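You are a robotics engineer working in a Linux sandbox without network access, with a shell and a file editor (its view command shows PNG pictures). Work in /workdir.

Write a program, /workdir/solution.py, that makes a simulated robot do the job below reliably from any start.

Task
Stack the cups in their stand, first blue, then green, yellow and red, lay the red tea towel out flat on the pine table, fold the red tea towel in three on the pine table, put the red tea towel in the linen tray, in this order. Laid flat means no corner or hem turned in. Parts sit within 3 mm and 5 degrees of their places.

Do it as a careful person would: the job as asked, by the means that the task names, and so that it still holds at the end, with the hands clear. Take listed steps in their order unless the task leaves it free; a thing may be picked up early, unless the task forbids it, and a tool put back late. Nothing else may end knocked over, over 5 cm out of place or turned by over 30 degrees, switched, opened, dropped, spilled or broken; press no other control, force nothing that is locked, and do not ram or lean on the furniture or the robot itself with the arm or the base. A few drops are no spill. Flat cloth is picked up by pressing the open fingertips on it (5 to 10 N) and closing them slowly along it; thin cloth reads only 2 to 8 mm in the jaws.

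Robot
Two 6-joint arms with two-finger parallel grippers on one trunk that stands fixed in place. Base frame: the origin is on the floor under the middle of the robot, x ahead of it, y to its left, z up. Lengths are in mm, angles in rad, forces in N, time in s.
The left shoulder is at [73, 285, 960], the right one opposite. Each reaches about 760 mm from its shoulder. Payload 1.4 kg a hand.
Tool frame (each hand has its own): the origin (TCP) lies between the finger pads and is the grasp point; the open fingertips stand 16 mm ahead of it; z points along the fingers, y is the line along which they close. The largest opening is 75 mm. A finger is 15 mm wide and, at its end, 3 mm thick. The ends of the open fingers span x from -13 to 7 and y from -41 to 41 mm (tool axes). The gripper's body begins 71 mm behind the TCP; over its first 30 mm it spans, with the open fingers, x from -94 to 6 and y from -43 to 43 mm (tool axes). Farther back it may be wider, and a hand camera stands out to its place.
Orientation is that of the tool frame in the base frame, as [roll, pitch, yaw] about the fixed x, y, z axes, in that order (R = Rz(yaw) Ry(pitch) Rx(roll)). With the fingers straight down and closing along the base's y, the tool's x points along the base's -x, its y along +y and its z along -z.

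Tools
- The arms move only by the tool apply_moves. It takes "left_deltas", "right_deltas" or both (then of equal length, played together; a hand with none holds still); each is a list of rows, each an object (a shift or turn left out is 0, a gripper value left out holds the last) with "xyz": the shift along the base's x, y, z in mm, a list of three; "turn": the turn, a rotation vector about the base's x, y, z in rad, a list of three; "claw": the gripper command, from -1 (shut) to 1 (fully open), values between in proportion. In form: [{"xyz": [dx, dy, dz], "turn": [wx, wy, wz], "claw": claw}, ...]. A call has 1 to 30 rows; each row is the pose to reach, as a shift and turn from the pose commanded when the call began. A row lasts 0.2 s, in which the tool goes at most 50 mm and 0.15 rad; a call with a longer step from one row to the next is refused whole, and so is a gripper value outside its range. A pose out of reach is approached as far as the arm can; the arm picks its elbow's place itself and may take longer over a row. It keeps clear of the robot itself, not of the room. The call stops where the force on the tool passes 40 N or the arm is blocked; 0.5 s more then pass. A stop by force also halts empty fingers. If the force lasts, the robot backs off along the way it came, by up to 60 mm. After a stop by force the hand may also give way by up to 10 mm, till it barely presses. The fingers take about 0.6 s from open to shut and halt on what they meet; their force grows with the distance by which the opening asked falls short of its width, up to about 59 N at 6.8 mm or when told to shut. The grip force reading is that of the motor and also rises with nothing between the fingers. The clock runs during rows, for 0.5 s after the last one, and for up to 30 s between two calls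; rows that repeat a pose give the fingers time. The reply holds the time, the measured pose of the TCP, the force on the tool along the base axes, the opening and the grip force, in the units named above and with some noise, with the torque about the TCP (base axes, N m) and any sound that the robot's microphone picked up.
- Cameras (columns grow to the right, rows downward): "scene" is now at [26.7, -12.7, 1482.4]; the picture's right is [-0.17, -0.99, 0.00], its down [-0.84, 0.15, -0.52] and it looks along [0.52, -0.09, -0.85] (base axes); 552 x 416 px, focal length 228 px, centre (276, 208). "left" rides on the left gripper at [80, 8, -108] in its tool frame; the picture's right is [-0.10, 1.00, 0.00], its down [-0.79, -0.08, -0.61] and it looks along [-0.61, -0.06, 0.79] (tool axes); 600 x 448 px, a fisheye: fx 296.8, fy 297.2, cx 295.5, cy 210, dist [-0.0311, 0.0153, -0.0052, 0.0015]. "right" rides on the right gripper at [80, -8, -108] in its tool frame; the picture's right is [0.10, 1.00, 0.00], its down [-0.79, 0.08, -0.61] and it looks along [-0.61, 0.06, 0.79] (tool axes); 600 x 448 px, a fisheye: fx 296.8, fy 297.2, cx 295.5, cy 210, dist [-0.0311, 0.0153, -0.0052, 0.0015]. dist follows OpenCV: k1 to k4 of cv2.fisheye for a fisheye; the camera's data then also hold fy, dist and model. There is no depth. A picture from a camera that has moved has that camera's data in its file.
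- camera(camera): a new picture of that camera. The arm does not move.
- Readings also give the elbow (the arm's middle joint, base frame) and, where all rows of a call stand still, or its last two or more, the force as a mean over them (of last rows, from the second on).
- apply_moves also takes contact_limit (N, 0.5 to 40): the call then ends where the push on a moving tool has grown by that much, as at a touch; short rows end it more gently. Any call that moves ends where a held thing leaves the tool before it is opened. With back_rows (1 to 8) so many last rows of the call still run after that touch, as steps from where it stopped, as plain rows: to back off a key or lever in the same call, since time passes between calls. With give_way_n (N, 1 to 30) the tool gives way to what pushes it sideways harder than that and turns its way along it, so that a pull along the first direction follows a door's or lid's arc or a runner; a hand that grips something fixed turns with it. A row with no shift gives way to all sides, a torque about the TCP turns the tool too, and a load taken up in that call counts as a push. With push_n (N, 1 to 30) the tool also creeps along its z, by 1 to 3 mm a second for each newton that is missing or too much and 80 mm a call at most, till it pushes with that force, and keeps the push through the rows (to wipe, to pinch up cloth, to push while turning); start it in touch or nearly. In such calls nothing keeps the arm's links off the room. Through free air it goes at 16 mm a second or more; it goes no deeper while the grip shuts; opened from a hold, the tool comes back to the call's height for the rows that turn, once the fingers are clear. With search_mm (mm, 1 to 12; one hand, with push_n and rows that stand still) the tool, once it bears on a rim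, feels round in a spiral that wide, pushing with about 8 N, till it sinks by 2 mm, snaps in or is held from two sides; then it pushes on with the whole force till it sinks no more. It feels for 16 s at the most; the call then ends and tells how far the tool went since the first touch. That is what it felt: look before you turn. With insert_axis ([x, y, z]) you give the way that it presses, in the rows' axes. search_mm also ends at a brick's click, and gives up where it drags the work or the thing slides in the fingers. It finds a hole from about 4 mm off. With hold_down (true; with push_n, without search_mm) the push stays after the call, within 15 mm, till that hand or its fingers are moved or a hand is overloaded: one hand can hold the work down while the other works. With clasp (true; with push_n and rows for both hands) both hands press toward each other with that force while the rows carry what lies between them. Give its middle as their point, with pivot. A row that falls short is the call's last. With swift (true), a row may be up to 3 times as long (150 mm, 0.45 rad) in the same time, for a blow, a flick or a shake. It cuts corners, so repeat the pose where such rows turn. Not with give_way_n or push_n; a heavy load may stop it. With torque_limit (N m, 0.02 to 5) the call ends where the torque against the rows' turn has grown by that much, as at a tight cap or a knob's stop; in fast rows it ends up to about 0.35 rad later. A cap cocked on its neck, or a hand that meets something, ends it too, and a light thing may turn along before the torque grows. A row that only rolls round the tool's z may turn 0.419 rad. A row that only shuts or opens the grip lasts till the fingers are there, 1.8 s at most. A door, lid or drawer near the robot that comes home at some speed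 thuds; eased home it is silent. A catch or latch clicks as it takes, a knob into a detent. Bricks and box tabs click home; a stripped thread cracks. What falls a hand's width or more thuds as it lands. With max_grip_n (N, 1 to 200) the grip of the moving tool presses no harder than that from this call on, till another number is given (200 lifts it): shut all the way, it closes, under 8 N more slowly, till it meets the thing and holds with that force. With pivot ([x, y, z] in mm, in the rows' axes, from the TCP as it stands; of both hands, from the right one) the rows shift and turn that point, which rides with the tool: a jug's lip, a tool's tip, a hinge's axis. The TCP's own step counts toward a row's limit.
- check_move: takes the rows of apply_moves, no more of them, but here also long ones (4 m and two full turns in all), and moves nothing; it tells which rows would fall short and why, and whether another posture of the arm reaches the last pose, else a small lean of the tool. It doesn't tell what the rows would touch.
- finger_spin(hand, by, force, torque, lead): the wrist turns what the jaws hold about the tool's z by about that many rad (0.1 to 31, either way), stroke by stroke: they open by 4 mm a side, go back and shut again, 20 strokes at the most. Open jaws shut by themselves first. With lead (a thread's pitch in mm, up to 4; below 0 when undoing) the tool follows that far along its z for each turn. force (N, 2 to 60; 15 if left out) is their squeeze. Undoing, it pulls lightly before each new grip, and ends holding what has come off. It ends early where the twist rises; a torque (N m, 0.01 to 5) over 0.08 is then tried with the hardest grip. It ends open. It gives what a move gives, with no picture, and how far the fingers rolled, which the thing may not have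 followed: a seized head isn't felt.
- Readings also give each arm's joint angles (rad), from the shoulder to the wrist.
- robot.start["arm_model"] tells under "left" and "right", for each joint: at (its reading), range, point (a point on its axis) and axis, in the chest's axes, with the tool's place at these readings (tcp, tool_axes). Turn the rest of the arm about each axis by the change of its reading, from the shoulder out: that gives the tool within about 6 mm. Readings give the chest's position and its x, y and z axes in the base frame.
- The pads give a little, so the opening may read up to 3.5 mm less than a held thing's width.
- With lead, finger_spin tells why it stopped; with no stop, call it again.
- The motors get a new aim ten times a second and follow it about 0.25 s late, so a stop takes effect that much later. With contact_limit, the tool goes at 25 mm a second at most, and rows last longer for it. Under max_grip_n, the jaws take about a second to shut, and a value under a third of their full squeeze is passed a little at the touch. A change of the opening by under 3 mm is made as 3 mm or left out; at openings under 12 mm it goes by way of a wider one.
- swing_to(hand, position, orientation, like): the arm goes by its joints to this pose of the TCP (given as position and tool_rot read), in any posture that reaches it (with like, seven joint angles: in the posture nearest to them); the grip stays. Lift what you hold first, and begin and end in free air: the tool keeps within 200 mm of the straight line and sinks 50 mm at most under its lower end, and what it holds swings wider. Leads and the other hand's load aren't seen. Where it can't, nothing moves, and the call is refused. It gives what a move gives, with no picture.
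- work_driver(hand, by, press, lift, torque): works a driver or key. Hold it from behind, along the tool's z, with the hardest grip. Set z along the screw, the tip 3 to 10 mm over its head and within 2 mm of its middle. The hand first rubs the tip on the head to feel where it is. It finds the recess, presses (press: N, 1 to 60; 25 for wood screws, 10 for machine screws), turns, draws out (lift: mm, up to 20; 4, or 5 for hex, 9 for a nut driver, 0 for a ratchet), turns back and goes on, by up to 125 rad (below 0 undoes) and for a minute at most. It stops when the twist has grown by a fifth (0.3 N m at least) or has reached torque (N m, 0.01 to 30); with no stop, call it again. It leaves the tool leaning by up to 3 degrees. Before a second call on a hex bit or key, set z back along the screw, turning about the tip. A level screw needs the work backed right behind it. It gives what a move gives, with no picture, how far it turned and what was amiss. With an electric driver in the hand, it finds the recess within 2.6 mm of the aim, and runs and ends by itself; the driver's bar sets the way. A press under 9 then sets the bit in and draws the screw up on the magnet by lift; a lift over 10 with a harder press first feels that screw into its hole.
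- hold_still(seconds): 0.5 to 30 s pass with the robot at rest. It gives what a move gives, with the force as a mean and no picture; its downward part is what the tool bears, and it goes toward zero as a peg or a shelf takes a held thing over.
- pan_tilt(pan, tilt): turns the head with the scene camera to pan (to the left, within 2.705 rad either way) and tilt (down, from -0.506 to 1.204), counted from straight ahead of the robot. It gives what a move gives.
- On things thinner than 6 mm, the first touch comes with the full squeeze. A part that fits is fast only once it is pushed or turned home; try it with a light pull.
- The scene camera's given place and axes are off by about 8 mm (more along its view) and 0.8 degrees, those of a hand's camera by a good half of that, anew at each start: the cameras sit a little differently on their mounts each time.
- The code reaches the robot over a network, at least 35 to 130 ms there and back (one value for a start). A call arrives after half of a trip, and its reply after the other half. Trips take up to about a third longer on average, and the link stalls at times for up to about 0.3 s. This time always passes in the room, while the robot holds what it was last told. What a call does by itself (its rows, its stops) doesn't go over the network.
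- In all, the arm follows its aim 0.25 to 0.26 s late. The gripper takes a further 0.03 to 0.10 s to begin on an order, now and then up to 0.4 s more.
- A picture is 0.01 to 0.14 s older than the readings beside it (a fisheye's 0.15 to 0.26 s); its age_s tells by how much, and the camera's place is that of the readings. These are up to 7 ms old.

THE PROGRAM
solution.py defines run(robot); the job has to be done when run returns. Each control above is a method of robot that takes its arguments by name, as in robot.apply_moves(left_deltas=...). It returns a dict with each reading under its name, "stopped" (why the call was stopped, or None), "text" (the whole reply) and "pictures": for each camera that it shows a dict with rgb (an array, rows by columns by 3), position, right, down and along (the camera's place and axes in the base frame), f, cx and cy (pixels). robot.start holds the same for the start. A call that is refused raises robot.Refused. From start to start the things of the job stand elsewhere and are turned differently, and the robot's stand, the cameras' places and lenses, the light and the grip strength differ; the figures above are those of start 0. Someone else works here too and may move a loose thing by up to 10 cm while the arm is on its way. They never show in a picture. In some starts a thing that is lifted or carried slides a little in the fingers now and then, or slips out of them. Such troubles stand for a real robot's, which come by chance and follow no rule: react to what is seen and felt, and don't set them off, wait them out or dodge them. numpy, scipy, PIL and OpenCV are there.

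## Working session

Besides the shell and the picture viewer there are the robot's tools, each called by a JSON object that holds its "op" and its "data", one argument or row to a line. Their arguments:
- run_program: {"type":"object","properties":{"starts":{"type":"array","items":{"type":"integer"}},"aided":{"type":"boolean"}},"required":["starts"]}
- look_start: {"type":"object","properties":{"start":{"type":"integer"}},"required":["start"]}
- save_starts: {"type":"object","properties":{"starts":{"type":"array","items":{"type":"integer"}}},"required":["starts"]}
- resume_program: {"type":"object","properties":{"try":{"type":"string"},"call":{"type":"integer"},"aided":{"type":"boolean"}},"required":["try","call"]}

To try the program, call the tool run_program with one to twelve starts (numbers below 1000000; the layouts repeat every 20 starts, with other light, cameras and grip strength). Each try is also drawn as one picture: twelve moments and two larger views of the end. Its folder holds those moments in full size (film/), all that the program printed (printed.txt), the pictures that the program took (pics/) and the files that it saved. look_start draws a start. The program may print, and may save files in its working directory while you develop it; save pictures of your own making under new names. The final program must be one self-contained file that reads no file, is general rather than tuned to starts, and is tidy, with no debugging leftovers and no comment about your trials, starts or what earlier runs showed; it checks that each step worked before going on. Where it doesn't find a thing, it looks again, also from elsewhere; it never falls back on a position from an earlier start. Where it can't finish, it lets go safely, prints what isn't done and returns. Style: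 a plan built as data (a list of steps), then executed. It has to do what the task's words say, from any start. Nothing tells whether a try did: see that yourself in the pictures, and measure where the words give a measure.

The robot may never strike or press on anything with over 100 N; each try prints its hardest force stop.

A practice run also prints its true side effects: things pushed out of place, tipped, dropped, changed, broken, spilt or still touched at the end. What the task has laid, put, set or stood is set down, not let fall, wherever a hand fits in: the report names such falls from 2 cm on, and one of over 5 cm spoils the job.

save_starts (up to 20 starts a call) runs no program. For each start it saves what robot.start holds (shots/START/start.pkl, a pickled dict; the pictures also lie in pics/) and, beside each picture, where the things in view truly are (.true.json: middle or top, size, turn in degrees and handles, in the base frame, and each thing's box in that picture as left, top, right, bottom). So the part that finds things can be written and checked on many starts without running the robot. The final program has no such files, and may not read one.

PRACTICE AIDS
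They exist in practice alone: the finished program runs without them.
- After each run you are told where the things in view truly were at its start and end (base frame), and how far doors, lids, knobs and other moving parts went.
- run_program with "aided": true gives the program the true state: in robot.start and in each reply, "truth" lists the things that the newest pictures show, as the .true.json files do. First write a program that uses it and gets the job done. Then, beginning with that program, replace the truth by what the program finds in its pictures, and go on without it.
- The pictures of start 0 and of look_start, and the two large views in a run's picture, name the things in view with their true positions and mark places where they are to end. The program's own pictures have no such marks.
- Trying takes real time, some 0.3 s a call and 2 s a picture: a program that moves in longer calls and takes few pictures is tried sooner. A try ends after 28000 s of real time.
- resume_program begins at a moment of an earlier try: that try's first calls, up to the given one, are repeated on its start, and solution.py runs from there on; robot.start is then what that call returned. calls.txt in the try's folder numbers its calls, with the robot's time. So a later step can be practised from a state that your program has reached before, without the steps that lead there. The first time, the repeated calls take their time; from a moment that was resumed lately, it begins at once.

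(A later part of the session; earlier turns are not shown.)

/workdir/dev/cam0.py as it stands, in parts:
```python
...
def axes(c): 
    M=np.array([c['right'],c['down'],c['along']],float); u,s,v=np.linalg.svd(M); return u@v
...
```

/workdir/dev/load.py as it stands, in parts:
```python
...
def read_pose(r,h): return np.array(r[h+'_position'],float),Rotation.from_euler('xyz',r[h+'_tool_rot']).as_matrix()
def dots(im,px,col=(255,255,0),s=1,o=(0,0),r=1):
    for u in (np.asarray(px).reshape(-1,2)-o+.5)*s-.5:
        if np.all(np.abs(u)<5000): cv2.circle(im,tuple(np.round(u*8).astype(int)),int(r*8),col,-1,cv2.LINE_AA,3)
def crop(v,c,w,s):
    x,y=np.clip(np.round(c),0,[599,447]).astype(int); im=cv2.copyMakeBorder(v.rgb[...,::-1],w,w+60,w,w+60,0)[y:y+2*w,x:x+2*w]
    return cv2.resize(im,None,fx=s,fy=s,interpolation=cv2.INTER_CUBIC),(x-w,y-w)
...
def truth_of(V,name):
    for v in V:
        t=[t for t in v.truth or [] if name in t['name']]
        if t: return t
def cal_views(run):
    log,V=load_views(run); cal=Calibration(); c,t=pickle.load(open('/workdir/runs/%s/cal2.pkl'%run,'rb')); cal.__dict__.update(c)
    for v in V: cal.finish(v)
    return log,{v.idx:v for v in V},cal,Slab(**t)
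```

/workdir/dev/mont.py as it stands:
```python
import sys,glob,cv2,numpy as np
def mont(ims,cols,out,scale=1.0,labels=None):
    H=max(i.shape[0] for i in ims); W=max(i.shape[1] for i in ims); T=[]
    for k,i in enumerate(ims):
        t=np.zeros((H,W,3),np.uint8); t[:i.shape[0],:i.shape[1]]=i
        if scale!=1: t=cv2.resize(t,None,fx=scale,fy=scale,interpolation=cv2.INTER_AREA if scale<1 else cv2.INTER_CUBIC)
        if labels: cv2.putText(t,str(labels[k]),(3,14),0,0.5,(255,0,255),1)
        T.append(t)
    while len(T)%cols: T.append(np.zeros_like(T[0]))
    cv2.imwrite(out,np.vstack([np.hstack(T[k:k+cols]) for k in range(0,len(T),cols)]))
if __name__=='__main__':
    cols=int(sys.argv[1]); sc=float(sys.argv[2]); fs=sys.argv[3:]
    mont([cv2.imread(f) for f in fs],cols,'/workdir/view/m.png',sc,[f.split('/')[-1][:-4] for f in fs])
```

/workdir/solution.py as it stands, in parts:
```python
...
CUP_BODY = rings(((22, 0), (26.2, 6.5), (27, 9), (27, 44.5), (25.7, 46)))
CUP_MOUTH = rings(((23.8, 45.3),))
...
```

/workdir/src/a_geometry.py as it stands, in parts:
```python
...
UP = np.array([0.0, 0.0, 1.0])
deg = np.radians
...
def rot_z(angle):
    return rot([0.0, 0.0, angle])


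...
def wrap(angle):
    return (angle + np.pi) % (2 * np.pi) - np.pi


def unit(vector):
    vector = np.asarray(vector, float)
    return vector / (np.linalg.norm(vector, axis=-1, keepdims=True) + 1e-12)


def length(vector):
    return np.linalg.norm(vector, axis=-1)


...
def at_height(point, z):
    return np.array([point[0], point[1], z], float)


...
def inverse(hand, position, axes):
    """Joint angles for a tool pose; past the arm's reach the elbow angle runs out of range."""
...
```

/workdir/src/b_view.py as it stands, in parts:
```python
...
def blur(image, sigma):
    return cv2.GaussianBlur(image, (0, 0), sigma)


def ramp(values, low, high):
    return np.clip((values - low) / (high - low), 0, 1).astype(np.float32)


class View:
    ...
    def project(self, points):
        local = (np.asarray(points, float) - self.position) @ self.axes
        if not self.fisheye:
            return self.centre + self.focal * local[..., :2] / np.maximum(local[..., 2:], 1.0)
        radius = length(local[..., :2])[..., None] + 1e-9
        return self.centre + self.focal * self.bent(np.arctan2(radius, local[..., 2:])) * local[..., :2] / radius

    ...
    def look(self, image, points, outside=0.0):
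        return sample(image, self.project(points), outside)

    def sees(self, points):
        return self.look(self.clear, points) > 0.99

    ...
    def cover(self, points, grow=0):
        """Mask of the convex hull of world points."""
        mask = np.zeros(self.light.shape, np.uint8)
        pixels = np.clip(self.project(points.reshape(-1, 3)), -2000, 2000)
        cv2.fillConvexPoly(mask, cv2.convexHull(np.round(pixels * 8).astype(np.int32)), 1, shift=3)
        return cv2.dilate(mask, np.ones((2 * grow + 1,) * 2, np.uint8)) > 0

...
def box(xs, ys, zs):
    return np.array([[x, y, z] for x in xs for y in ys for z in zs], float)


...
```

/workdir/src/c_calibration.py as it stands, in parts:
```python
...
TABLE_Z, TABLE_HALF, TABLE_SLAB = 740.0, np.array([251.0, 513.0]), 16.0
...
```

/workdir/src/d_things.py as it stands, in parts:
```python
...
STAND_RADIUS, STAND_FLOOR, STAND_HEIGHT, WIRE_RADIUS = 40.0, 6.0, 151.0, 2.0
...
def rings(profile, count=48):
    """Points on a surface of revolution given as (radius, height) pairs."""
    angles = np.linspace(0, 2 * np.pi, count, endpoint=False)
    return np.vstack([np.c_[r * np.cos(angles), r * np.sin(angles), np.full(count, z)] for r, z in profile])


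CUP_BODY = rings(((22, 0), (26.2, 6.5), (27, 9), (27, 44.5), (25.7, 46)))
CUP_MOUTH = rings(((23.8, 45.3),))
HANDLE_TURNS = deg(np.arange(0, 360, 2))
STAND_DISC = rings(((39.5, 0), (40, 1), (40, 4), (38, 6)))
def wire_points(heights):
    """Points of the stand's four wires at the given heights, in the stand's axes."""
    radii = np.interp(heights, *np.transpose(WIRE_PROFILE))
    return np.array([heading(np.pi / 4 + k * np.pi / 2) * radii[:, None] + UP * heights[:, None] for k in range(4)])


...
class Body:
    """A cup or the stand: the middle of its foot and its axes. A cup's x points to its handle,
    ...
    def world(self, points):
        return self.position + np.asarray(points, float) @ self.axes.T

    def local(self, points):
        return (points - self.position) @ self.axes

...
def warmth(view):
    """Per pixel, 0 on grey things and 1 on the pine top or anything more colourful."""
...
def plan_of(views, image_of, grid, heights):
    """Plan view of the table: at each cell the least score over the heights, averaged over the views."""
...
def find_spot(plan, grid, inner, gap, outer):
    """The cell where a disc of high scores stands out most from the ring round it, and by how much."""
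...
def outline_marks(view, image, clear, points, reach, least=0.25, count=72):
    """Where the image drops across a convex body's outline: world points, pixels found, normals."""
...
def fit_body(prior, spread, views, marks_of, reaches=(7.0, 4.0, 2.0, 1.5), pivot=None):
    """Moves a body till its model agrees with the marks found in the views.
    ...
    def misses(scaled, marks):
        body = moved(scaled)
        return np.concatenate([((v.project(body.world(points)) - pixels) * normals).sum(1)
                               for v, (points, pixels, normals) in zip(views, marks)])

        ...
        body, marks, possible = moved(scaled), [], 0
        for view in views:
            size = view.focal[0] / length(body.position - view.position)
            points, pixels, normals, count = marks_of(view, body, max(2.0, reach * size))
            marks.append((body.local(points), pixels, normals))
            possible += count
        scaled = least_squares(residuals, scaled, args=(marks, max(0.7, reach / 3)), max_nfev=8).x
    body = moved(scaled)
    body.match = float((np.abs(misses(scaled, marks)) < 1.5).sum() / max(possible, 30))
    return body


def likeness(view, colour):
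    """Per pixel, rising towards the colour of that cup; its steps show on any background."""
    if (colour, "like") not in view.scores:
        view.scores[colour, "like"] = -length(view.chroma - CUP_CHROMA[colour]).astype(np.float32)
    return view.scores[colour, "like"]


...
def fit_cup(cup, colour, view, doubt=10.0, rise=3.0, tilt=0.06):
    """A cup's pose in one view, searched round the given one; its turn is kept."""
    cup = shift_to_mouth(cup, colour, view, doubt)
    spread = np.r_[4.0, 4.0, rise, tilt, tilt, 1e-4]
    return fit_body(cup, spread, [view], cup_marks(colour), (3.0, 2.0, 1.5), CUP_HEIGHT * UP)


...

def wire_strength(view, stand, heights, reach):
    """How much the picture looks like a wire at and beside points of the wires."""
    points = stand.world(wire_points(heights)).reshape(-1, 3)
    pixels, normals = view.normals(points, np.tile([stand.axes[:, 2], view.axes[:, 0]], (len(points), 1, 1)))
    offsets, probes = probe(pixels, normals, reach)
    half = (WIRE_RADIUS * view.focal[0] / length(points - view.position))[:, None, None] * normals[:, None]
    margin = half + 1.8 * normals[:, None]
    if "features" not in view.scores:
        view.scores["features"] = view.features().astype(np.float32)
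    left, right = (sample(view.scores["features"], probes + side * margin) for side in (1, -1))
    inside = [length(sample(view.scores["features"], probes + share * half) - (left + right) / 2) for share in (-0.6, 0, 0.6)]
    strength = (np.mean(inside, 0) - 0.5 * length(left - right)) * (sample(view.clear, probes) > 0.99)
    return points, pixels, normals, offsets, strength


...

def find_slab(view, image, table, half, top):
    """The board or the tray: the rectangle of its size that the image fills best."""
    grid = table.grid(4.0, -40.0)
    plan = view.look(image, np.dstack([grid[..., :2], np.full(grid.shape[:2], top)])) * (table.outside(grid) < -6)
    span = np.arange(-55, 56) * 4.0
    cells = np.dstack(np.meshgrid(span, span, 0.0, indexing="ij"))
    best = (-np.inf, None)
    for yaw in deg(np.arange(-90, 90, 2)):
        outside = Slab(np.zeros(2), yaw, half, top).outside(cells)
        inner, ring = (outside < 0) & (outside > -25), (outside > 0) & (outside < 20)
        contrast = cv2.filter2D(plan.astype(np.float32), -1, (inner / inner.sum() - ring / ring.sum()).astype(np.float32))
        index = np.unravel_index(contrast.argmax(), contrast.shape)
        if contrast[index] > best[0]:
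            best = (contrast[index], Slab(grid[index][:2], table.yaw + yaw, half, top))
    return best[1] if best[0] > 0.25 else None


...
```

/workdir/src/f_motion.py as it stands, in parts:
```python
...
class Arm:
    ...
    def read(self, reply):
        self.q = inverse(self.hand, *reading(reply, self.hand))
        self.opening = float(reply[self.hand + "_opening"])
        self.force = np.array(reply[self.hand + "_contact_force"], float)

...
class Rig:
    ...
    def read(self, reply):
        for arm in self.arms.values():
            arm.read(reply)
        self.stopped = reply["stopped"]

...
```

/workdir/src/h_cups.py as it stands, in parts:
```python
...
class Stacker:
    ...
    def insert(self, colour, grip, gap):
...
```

View /workdir/view/m.png

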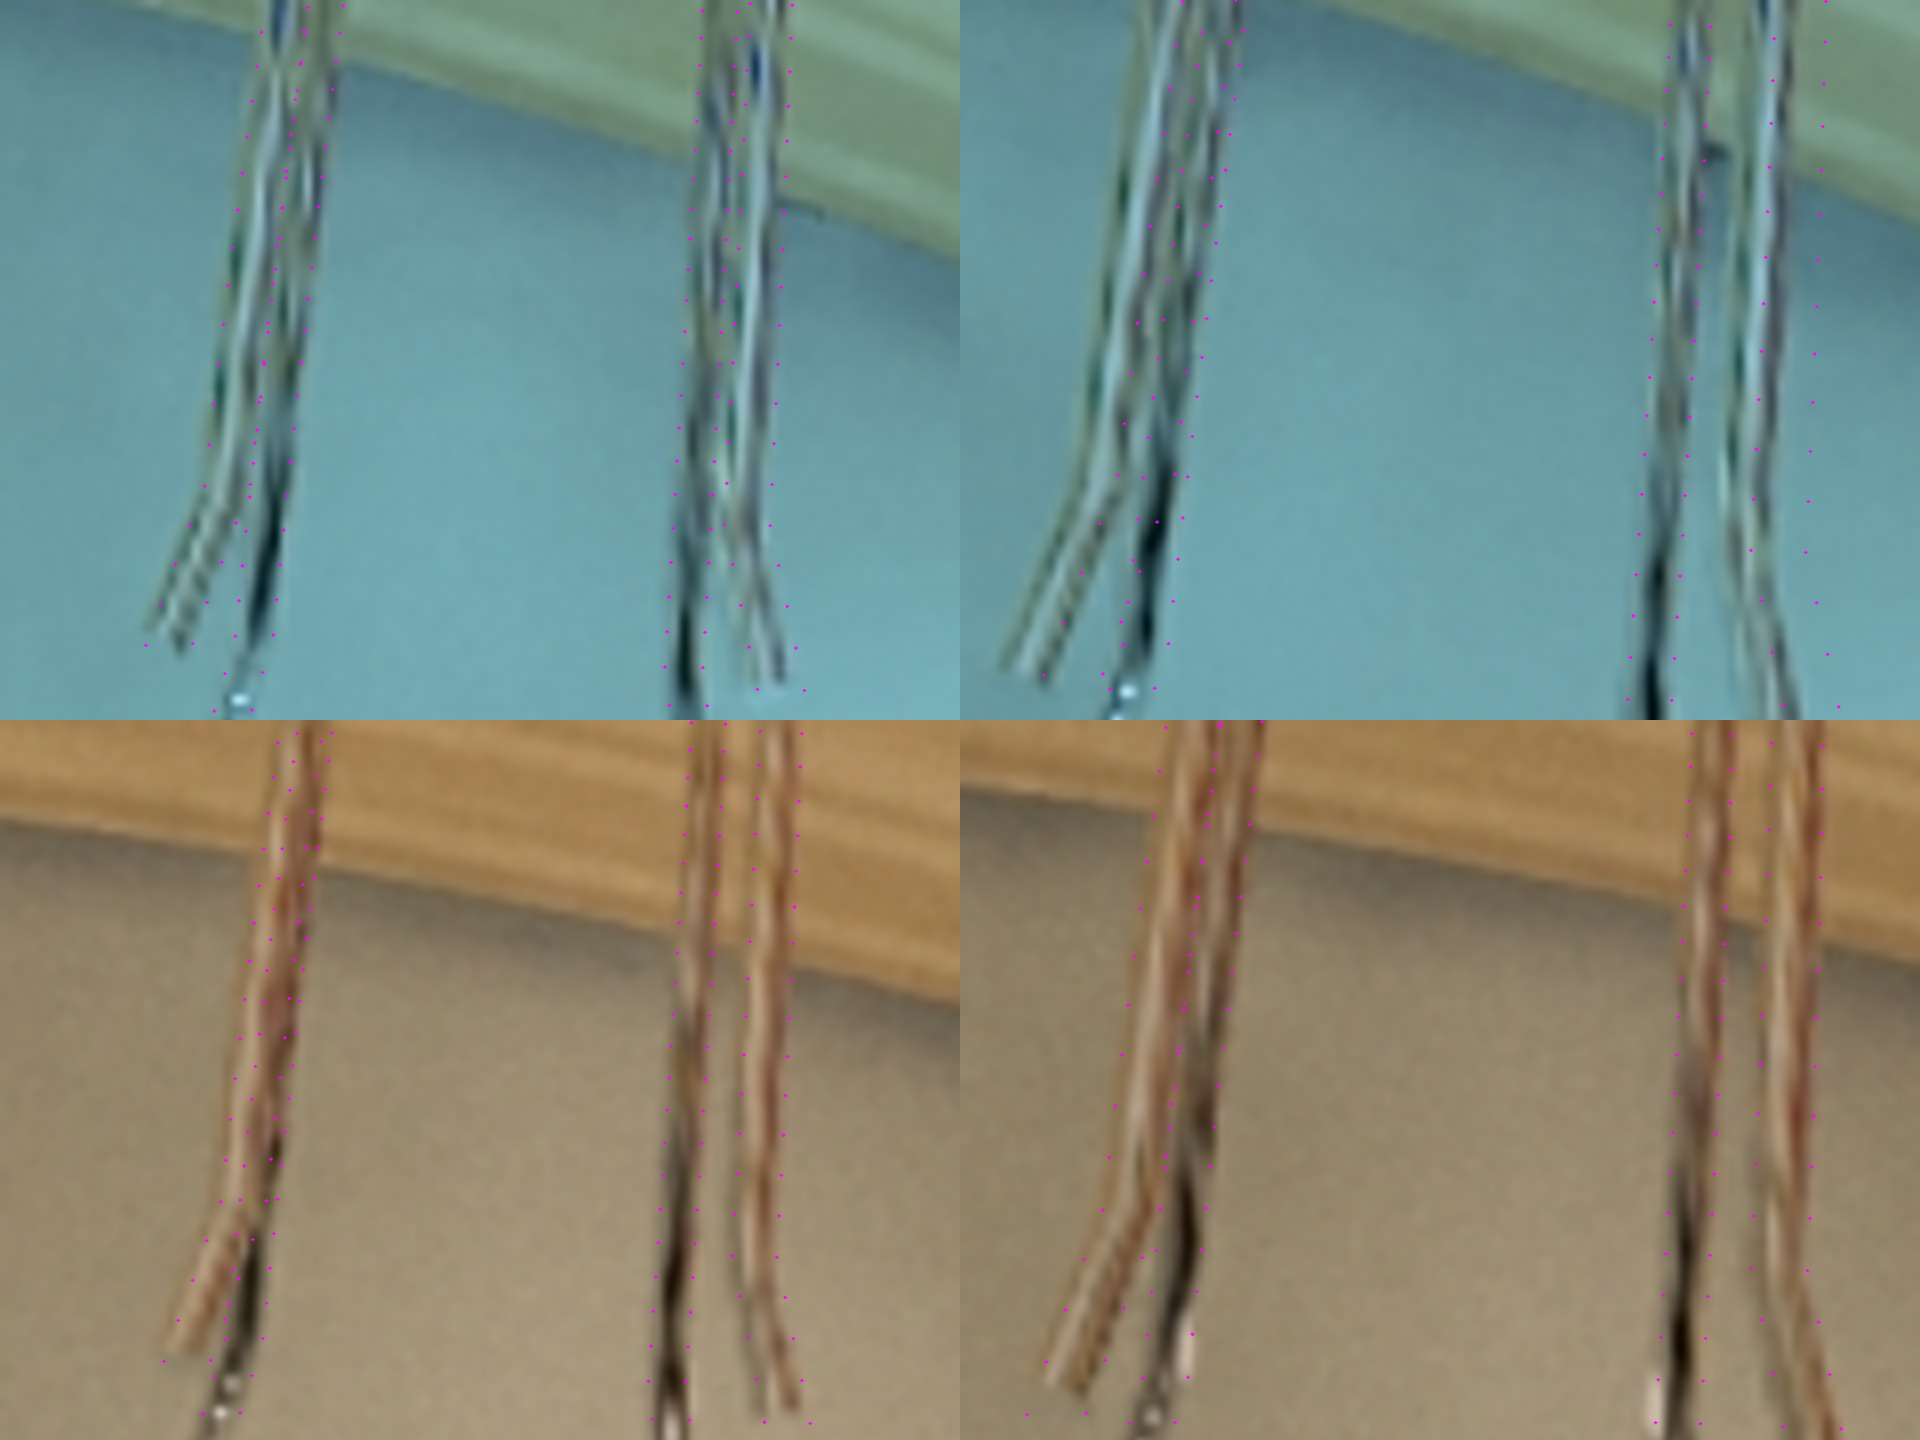

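```bash
cd /workdir; cat > /tmp/t10.py <<'EOF'
exec(open('/workdir/dev/load.py').read())
import re
for run in ('011_start5','011_start9'):
  log,V,cal,table=cal_views(run)
  for l in open('runs/%s/printed.txt'%run):
    if ' see ' not in l: continue
    i,_,col=l.split()[:3]; v=V[int(i)]; m=re.findall(r'\[(.*?)\] y(-?\d+)',l)[1]; p=np.array(m[0].split(),float)
    if p[2]>760: continue
    cup=Body(p,rot_z(deg(float(m[1])))); cup=fit_cup(cup,col,v,0.)
    size=297/length(cup.world(46*UP)-v.position); out=[]
    for img,pts in ((likeness(v,col),CUP_BODY),(-v.light,CUP_MOUTH)):
        f,px,n,c=outline_marks(v,img,v.clear,cup.world(pts),4,0.1); out.append(np.median(((px-v.project(f))*n).sum(1))/size if len(f) else 0)
    print(run,i,col,'dep %.0f'%np.degrees(np.arcsin(unit(v.position-cup.world(46*UP))[2])),'dist %.0f'%(297/size),cup.position,np.array(out),round(cup.match,2))
EOF
python3 /tmp/t10.py; cd runs/011_start9; python3 - <<'EOF'
import cv2,sys
sys.path.insert(0,'/workdir/dev'); from mont import mont
mont([cv2.imread('t%03d_see.jpg'%i)[100:520,180:620] for i in (28,35,37,110)],4,'/workdir/view/m.png')
EOF
```

```text
011_start5 28 red dep 62 dist 159 [ 361.92 -412.97  756.48] [0.07 0.  ] 0.85
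011_start5 35 red dep 59 dist 151 [ 333.05 -478.54  750.06] [0.13 0.  ] 0.88
011_start5 37 blue dep 43 dist 152 [ 469.29 -346.45  747.85] [-0.13  0.  ] 0.84
011_start5 46 blue dep 40 dist 144 [333.5  -98.97 749.09] [-0.12  0.12] 0.86
011_start5 48 blue dep 28 dist 229 [338.32 -96.01 744.77] [-0.39  0.19] 1.0
011_start5 50 blue dep -6 dist 202 [336.98 -97.54 745.26] [0.   1.02] 0.7
011_start5 67 blue dep 33 dist 270 [ 591.03 -279.69  744.17] [-0.91  0.  ] 0.87
011_start5 69 green dep 62 dist 165 [ 508.82 -458.75  747.57] [0.14 0.  ] 0.84
011_start5 77 green dep 59 dist 151 [ 519.94 -464.34  751.26] [0. 0.] 0.82
011_start5 79 green dep 30 dist 230 [ 522.54 -466.65  743.98] [-0.77  0.  ] 0.99
011_start5 81 green dep -6 dist 205 [ 521.22 -467.95  744.36] [0.   1.04] 0.94
011_start5 99 yellow dep 52 dist 158 [ 351.17 -237.5   755.84] [-0.4   0.13] 0.84
011_start5 107 yellow dep 50 dist 152 [ 333.59 -119.76  748.06] [-0.64  0.13] 0.75
011_start5 109 yellow dep 28 dist 227 [ 338.79 -117.87  744.07] [-0.57  0.  ] 0.97
011_start5 111 yellow dep -6 dist 202 [ 339.47 -120.35  745.5 ] [0.   1.19] 0.94
011_start5 130 red dep 63 dist 168 [ 332.08 -478.64  749.53] [0.14 0.  ] 0.9
011_start5 138 red dep 59 dist 157 [ 337.22 -480.65  749.54] [0.07 0.  ] 0.85
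011_start5 140 red dep 29 dist 234 [ 342.07 -482.    745.52] [-0.59  0.2 ] 1.0
011_start5 142 red dep -6 dist 201 [ 340.05 -480.87  745.76] [0.   0.85] 0.86
011_start9 28 green dep 50 dist 157 [ 269.08 -207.66  746.58] [-0.53  0.13] 0.82
011_start9 35 green dep 48 dist 151 [310.05 -74.38 747.99] [-0.13  0.  ] 0.83
011_start9 37 yellow dep 54 dist 161 [ 372.14 -225.47  749.78] [ 0.   -0.14] 0.33
011_start9 45 yellow dep 57 dist 157 [ 390.79 -338.3   753.66] [-0.4   0.26] 0.72
011_start9 47 blue dep 29 dist 232 [ 626.75 -363.57  738.5 ] [-0.39  0.  ] 0.99
011_start9 49 blue dep -6 dist 205 [ 630.54 -360.5   740.49] [0.   1.21] 0.83
011_start9 66 blue dep 35 dist 267 [ 542.87 -205.22  743.86] [-0.67  0.  ] 0.81
011_start9 68 green dep 28 dist 226 [313.87 -73.96 742.13] [-0.76  0.  ] 0.92
011_start9 70 green dep -7 dist 208 [316.75 -74.03 742.21] [0.   1.23] 0.68
011_start9 89 yellow dep 28 dist 230 [ 396.68 -338.69  747.82] [-0.58  0.19] 0.98
011_start9 91 yellow dep -8 dist 207 [ 395.08 -339.92  748.78] [0.   1.22] 0.8
011_start9 110 red dep 61 dist 159 [ 298.01 -398.25  753.57] [0.   0.13] 0.78
011_start9 118 red dep 58 dist 159 [ 391.39 -376.89  753.03] [0.   0.13] 0.82
011_start9 120 red dep 27 dist 231 [ 396.22 -378.04  748.23] [-0.39  0.  ] 1.0
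011_start9 122 red dep -7 dist 207 [ 395.72 -379.25  748.95] [0.   1.05] 0.83
```

View /workdir/view/m.png

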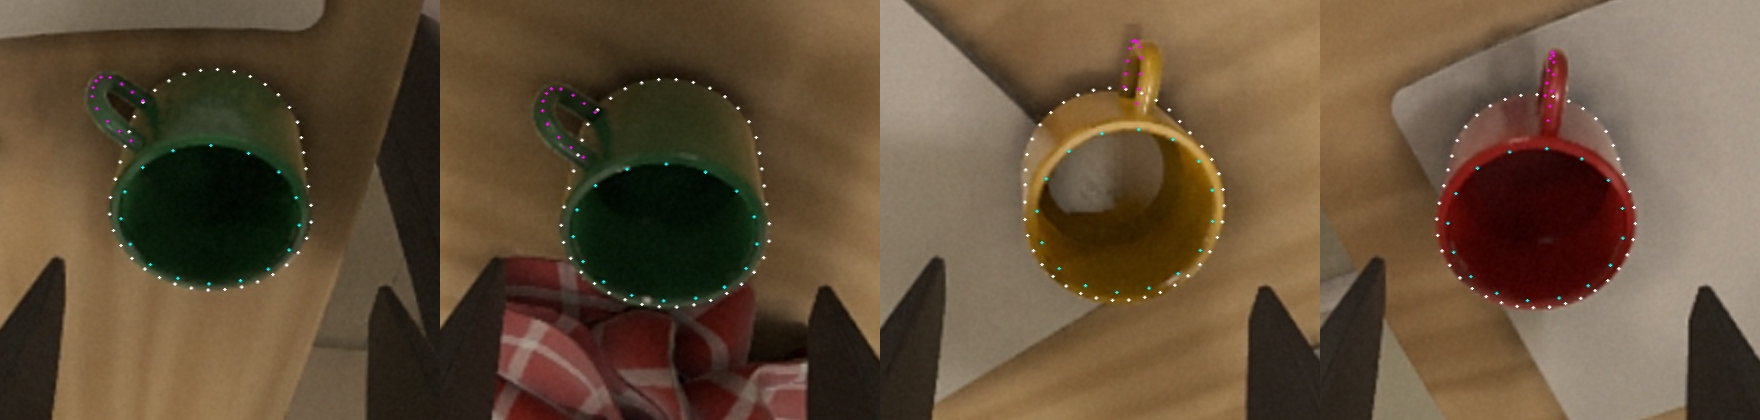

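```bash
cd /workdir; python3 - <<'EOF'
s=open('src/d_things.py').read()
s=s.replace('rings(((22, 0), (26.2, 6.5), (27, 9), (27, 44.5), (25.7, 46)))','rings(((21.5, 0), (22.8, 1.3), (26, 7), (26.6, 8.5), (26.6, 45), (25.7, 46)))').replace('rings(((23.8, 45.3),))','rings(((24.3, 45.2),))')
s=s.replace('''    body.match = float((np.abs(misses(scaled, marks)) < 1.5).sum() / max(possible, 30))''','''    body.match = float((np.abs(misses(scaled, marks)) < max(1.5, 1.2 * size)).sum() / max(possible, 30))''')
a=s.index('def wire_strength'); b=s.index('def find_slab')
new='''def thin_things(view):
    """Per pixel, from 0 to 1: how much it stands out from the broad background, as a wire does."""
    if "thin" not in view.scores:
        off = np.log(view.rgb + np.float32(8)) - np.log(cv2.medianBlur(view.rgb, 25) + np.float32(8))
        off = blur(off, 0.7)
        contrast = np.abs(off.mean(2)) + 1.5 * np.abs(off[..., 0] - off[..., 2])
        view.scores["thin"] = ramp(cv2.morphologyEx(contrast, cv2.MORPH_CLOSE, np.ones((1, 4))), 0.03, 0.2)
    return view.scores["thin"]


def wire_scores(view, stands, clear):
    """For each candidate pose of the stand, how well its wires lie on thin things in the picture."""
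    wires = wire_points(np.arange(18.0, STAND_HEIGHT, 5.0)).reshape(-1, 3)
    points = np.array([stand.world(wires) for stand in stands])
    aside = unit(np.cross(stands[0].position - view.position, UP))
    pixel = length(stands[0].position - view.position) / view.focal[0]
    thin = thin_things(view)
    on = np.mean([view.look(thin, points + share * WIRE_RADIUS * aside) for share in (-0.6, 0, 0.6)], 0)
    off = np.minimum(*[view.look(thin, points + side * (WIRE_RADIUS + 2 * pixel) * aside) for side in (1, -1)])
    return ((on - off) * view.look(clear, points)).mean(1)


def clear_of(view, hidden):
    """1 where a picture shows neither the hand nor any of the convex point sets."""
    clear = view.clear.copy()
    for points in hidden:
        clear[view.cover(points, 3)] = 0
    return clear


def fit_wires(stand, views, hidden, shifts, turns):
    """The stand moved by the best of the shifts (in its own axes) and turns."""
    changes = list(product(shifts, turns))
    stands = [Body(stand.world(shift), stand.axes @ rot_z(turn)) for shift, turn in changes]
    scores = sum(wire_scores(view, stands, clear_of(view, hidden)) for view in views) / len(views)
    weights = np.exp((scores - scores.max()) / 0.006)
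    best = stands[scores.argmax()]
    weights *= [abs(wrap(other.yaw - best.yaw)) < 0.15 for other in stands]
    turn = np.average([wrap(other.yaw - best.yaw) for other in stands], 0, weights)
    return Body(np.average([other.position for other in stands], 0, weights), best.axes @ rot_z(turn), scores.max())


def fit_disc(stand, views, hidden, doubt):
    """The stand's place by the rim of its grey disc."""
    def marks(view, body, reach):
        return outline_marks(view, 1 - warmth(view), clear_of(view, hidden), body.world(STAND_DISC), reach)

    level = Body(at_height(stand.position, TABLE_Z), rot_z(stand.yaw))
    return fit_body(level, np.r_[doubt, doubt, 2.0, 1e-4, 1e-4, 1e-4], views, marks, (2.5 * doubt, doubt, 3.0, 2.0))


def find_stand(views, table, hidden=()):
    """The stand, by its grey disc, anywhere on the table; None if it is not seen."""
    grid = table.grid(3.0, 8.0)
    plan, seen = plan_of(views, lambda view: 1 - warmth(view), grid, [TABLE_Z + STAND_FLOOR])
    spot, contrast = find_spot(plan * seen, grid, 38, 45, 60)
    stand = Body(at_height(spot, TABLE_Z))
    views = [v for v in views if v.fisheye and v.sees(stand.world(STAND_DISC)).mean() > 0.7]
    if contrast < 0.15 or not views:
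        return None
    views = sorted(views, key=lambda view: length(view.position - stand.position))[:5]
    fits = [fit_disc(stand, [view], hidden, 6.0) for view in views]
    turns = deg(np.arange(0, 90, 1.5))
    scores = sum(wire_scores(view, [Body(fit.position, rot_z(turn)) for turn in turns], clear_of(view, hidden))
                 for view, fit in zip(views, fits))
    turn = turns[ndimage.gaussian_filter1d(scores, 1.5, mode="wrap").argmax()]
    return Body(np.median([fit.position for fit in fits], 0), rot_z(turn), np.median([fit.match for fit in fits]))


'''
s=s[:a]+new+s[b:]
open('src/d_things.py','w').write(s)
EOF
cat > /tmp/t9.py <<'EOF'
exec(open('/workdir/dev/load.py').read())
ims=[]
for run in ('009_start2','009_start3','009_start5','011_start5','011_start9'):
  log,V,cal,table=cal_views(run); W=[v for v in V.values() if 0<v.idx<=26][:17 if '011' in run else 13]
  p,yaw={'2':((507,-183),107),'3':(None,None),'5':((583,-280),26),'9':((539,-207),11)}[run[-1]]
  if p is None: t=truth_of(W,'stand')[0]; p,yaw=t['centre'][:2],t['yaw']
  t0=time.time(); st=find_stand(W,table); print(run,st.position-[*p,740],np.degrees(wrap(4*(st.yaw-deg(yaw))))/4,st.match,time.time()-t0)
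  if '011' not in run: continue
  st=Body(st.position,rot_z(deg(yaw)+wrap(4*(st.yaw-deg(yaw)))/4))
  idx=[int(l.split()[0]) for l in open('runs/%s/printed.txt'%run) if ' both ' in l]
  for i in idx[:3]+idx[5:8]:
    v=V[i]; t0=time.time(); b=fit_wires(st,[v],[],box(np.arange(-8,8.1,2),np.arange(-6,6.1,.5),[0]),deg(np.arange(-4,4.1,1))); print('  ',i,b.position-[*p,740],np.degrees(b.yaw)-yaw,b.match,time.time()-t0)
    if i==idx[1]:
      im,o=crop(v,v.project(b.world([0,0,95])),80,5); P=b.world(wire_points(np.arange(151,0,-6.)))
      for s in (-2,2): dots(im,v.project(P+s*v.axes[:,0]),(255,0,255),5,o)
      ims.append(im[:,150:650]); v.rgb=np.dstack([(thin_things(v)*255).astype(np.uint8)]*3); ims.append(crop(v,v.project(b.world([0,0,95])),80,5)[0][:,150:650])
mont(ims,4,'view/m.png',.8)
EOF
python3 /tmp/t9.py
```

```text
009_start2 [-0.86 -0.36  0.5 ] 1.0000000000000013 0.9508196721311475 0.46457743644714355
009_start3 [ 2.57 -2.   -0.63] 2.999999999999998 0.9027777777777778 0.434096097946167
009_start5 [1.42 0.29 0.2 ] 0.9999999999999887 0.9722222222222222 0.4159886837005615
011_start5 [ 2.32  1.38 -0.09] 0.9999999999999887 0.9583333333333334 0.4959292411804199
   56 [ 4.62 -0.56 -0.09] -0.06528562190952769 0.5783445 0.16660451889038086
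   58 [ 3.49  1.99 -0.09] -0.056212123049917295 0.55412 0.1619560718536377
   60 [ 3.36 -0.78 -0.09] -0.3425247993241065 0.5599289 0.15829873085021973
   86 [ 4.42  2.81 -0.09] 0.1079852823766636 0.46830902 0.15603303909301758
   88 [ 3.25  1.76 -0.09] -0.11894990492105961 0.4623762 0.1560966968536377
   90 [ 2.93  1.96 -0.09] -0.19666322128846758 0.4750471 0.16108465194702148
011_start9 [ 2.22  1.14 -1.96] 2.4999999999999973 0.9583333333333334 0.5005183219909668
   55 [ 5.95  1.51 -1.96] -0.7929915899970741 0.587749 0.16469430923461914
   57 [ 5.26  1.62 -1.96] -0.040553233180062875 0.5543613 0.16007685661315918
   59 [ 3.95  1.57 -1.96] -0.0013875549206723292 0.5243237 0.15833377838134766
   76 [ 6.6  -1.38 -1.96] -1.4592738663865656 0.5181323 0.15218281745910645
   78 [ 4.02 -0.42 -1.96] -0.7164211941006577 0.48635295 0.1586742401123047
   80 [ 2.83  1.43 -1.96] -0.489994289936039 0.48586655 0.15944457054138184
```

View /workdir/view/m.png

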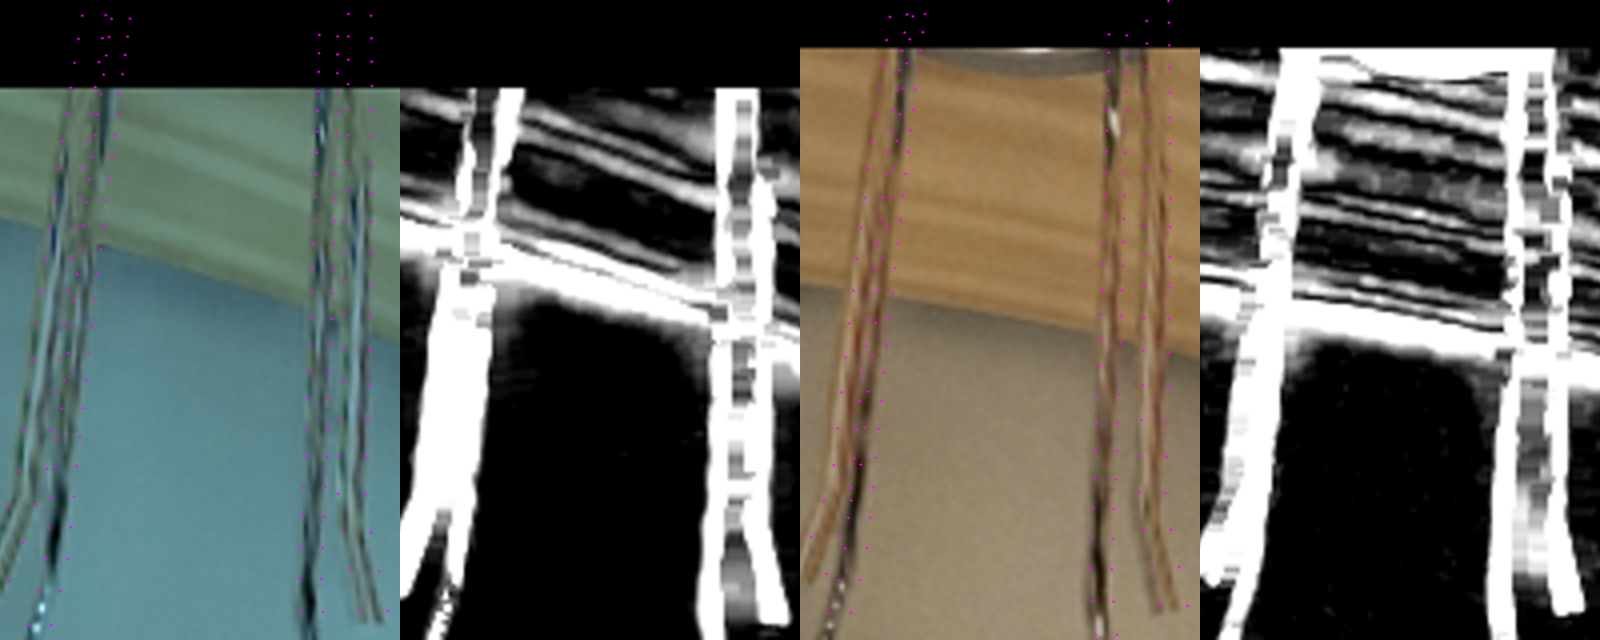

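```bash
cd /workdir; sed -i 's/ramp(cv2.morphologyEx(contrast, cv2.MORPH_CLOSE, np.ones((1, 4))), 0.03, 0.2)/ramp(cv2.morphologyEx(contrast, cv2.MORPH_CLOSE, np.ones((1, 3))), 0.05, 0.3)/' src/d_things.py
cat > /tmp/t9.py <<'EOF'
exec(open('/workdir/dev/load.py').read())
for run in ('011_start5','011_start9'):
  log,V,cal,table=cal_views(run)
  p,yaw={'5':((583,-280),26),'9':((539,-207),11)}[run[-1]]
  st=Body(np.array([*p,740.]),rot_z(deg(yaw)))
  idx=[int(l.split()[0]) for l in open('runs/%s/printed.txt'%run) if ' both ' in l]
  Q={i:inverse('right',*read_pose(r,'right')) for i,(n,k,r) in enumerate(log) if 'right_position' in r}
  for n,i in enumerate(idx[:15]):
    if n%5==4: continue
    v=V[i]; b=fit_wires(st,[v],[],box(np.arange(-6,10.1,2),np.arange(-6,6.1,.5),[0]),[0.])
    ks=[k for k in Q if k<i][-2:]; aim=None
    print('  ',i,st.local(b.position)[:2],'%.2f'%b.match,'q',np.degrees(Q[ks[1]])[[0,4,5]],'dq',np.degrees(Q[ks[1]]-Q[ks[0]])[[0,4,5]],log[ks[1]][2]['right_contact_force'],log[ks[1]][2]['right_wrist_torque'])
EOF
python3 /tmp/t9.py
```

```text
   56 [ 3.74 -3.39] 0.57 q [ -9.87  28.95 -22.88] dq [-27.44  -6.22   6.77] [0.3, -1.1, 0.3] [-0.03, 0.08, 0.01]
   58 [ 3.91 -0.39] 0.53 q [ -6.12  24.07 -19.55] dq [ 3.75 -4.88  3.33] [-2.5, 0.3, -1.4] [-0.05, 0.07, 0.03]
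   60 [ 2.5  -2.92] 0.53 q [ -6.48  24.75 -21.59] dq [-0.36  0.69 -2.04] [-2.5, 0.1, -1.5] [0.02, 0.02, -0.06]
   62 [ 2.21 -0.59] 0.57 q [ -6.42  24.45 -21.22] dq [ 0.06 -0.31  0.37] [0.5, -0.1, 2.3] [-0.02, 0.07, 0.01]
   86 [ 7.42 -0.13] 0.49 q [ -9.84  28.09 -21.84] dq [  9.88  26.91 -20.22] [0.7, -0.6, 0.6] [0.01, 0.06, -0.04]
   88 [ 4.22 -0.44] 0.47 q [ -6.34  25.45 -20.2 ] dq [ 3.49 -2.64  1.65] [-3.0, -0.1, -1.4] [0.01, 0.06, 0.05]
   90 [ 4.01 -0.13] 0.48 q [ -6.25  25.24 -20.12] dq [ 0.09 -0.22  0.08] [0.5, -0.4, 0.8] [-0.06, 0.08, 0.0]
   92 [ 1.55 -0.06] 0.51 q [ -6.09  24.04 -20.77] dq [ 0.17 -1.19 -0.65] [0.5, -0.9, 1.4] [0.05, 0.1, 0.01]
   117 [ 5.77 -3.97] 0.46 q [ -8.31  24.67 -19.07] dq [-21.67 -11.23  11.9 ] [0.2, -0.8, 0.4] [-0.05, 0.07, 0.03]
   119 [ 4.12 -0.52] 0.50 q [ -6.28  23.92 -19.18] dq [ 2.03 -0.75 -0.1 ] [-2.7, 0.2, -0.9] [0.03, 0.08, 0.02]
   121 [ 3.56 -2.7 ] 0.48 q [ -7.45  27.28 -22.49] dq [-1.17  3.36 -3.31] [-2.9, 0.9, -1.2] [-0.02, -0.02, -0.07]
   123 [ 3.99 -0.47] 0.49 q [ -6.58  24.88 -20.83] dq [ 0.86 -2.4   1.65] [0.8, -0.4, 1.6] [0.02, 0.05, 0.08]
   55 [ 4.81 -0.5 ] 0.57 q [10.41  1.15  0.62] dq [ 27.33 -34.4   28.41] [-1.0, -0.4, 0.7] [-0.02, 0.09, 0.01]
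   57 [ 3.99 -0.29] 0.55 q [10.86 -0.11  2.05] dq [ 0.45 -1.26  1.43] [-4.0, -1.3, -1.1] [-0.03, 0.07, 0.05]
   59 [ 3.77 -0.  ] 0.53 q [11.59 -1.51  2.29] dq [ 0.74 -1.4   0.24] [-3.6, -1.7, -2.1] [0.0, 0.03, 0.0]
   61 [2.36 0.03] 0.57 q [11.71 -1.47  1.55] dq [ 0.11  0.04 -0.74] [-0.1, -0.2, 1.7] [0.06, 0.07, 0.02]
   76 [ 1.85 -3.86] 0.49 q [11.42 -0.87  2.26] dq [-11.   -35.58  29.72] [2.1, 0.7, 0.2] [-0.04, 0.07, 0.02]
   78 [ 2.38 -1.92] 0.49 q [11.48 -1.78  2.58] dq [ 0.06 -0.92  0.32] [-3.5, -0.4, -0.4] [-0.05, 0.1, -0.01]
   80 [1.69 0.07] 0.49 q [11.69 -2.82  3.09] dq [ 0.21 -1.04  0.51] [-3.0, -0.2, -2.0] [0.01, -0.01, 0.01]
   82 [ 2.24 -0.91] 0.51 q [11.45 -1.68  2.87] dq [-0.24  1.14 -0.22] [1.6, 0.0, 0.4] [-0.05, 0.04, -0.04]
   97 [6.48 1.26] 0.52 q [13.53 -5.36  5.33] dq [  1.59  29.25 -24.09] [0.0, -1.1, 0.3] [-0.05, 0.08, 0.01]
   99 [ 4.97 -2.16] 0.44 q [10.89 -1.39  2.8 ] dq [-2.64  3.97 -2.53] [-1.8, -0.2, -1.2] [0.0, 0.05, -0.02]
   101 [3.34 1.94] 0.46 q [11.83 -3.38  3.78] dq [ 0.94 -1.99  0.98] [-0.6, -1.0, -0.8] [-0.02, 0.07, 0.02]
   103 [ 5.43 -1.42] 0.48 q [11.28 -1.04  2.26] dq [-0.55  2.34 -1.52] [0.7, 0.9, 0.4] [-0.03, 0.06, -0.01]
```

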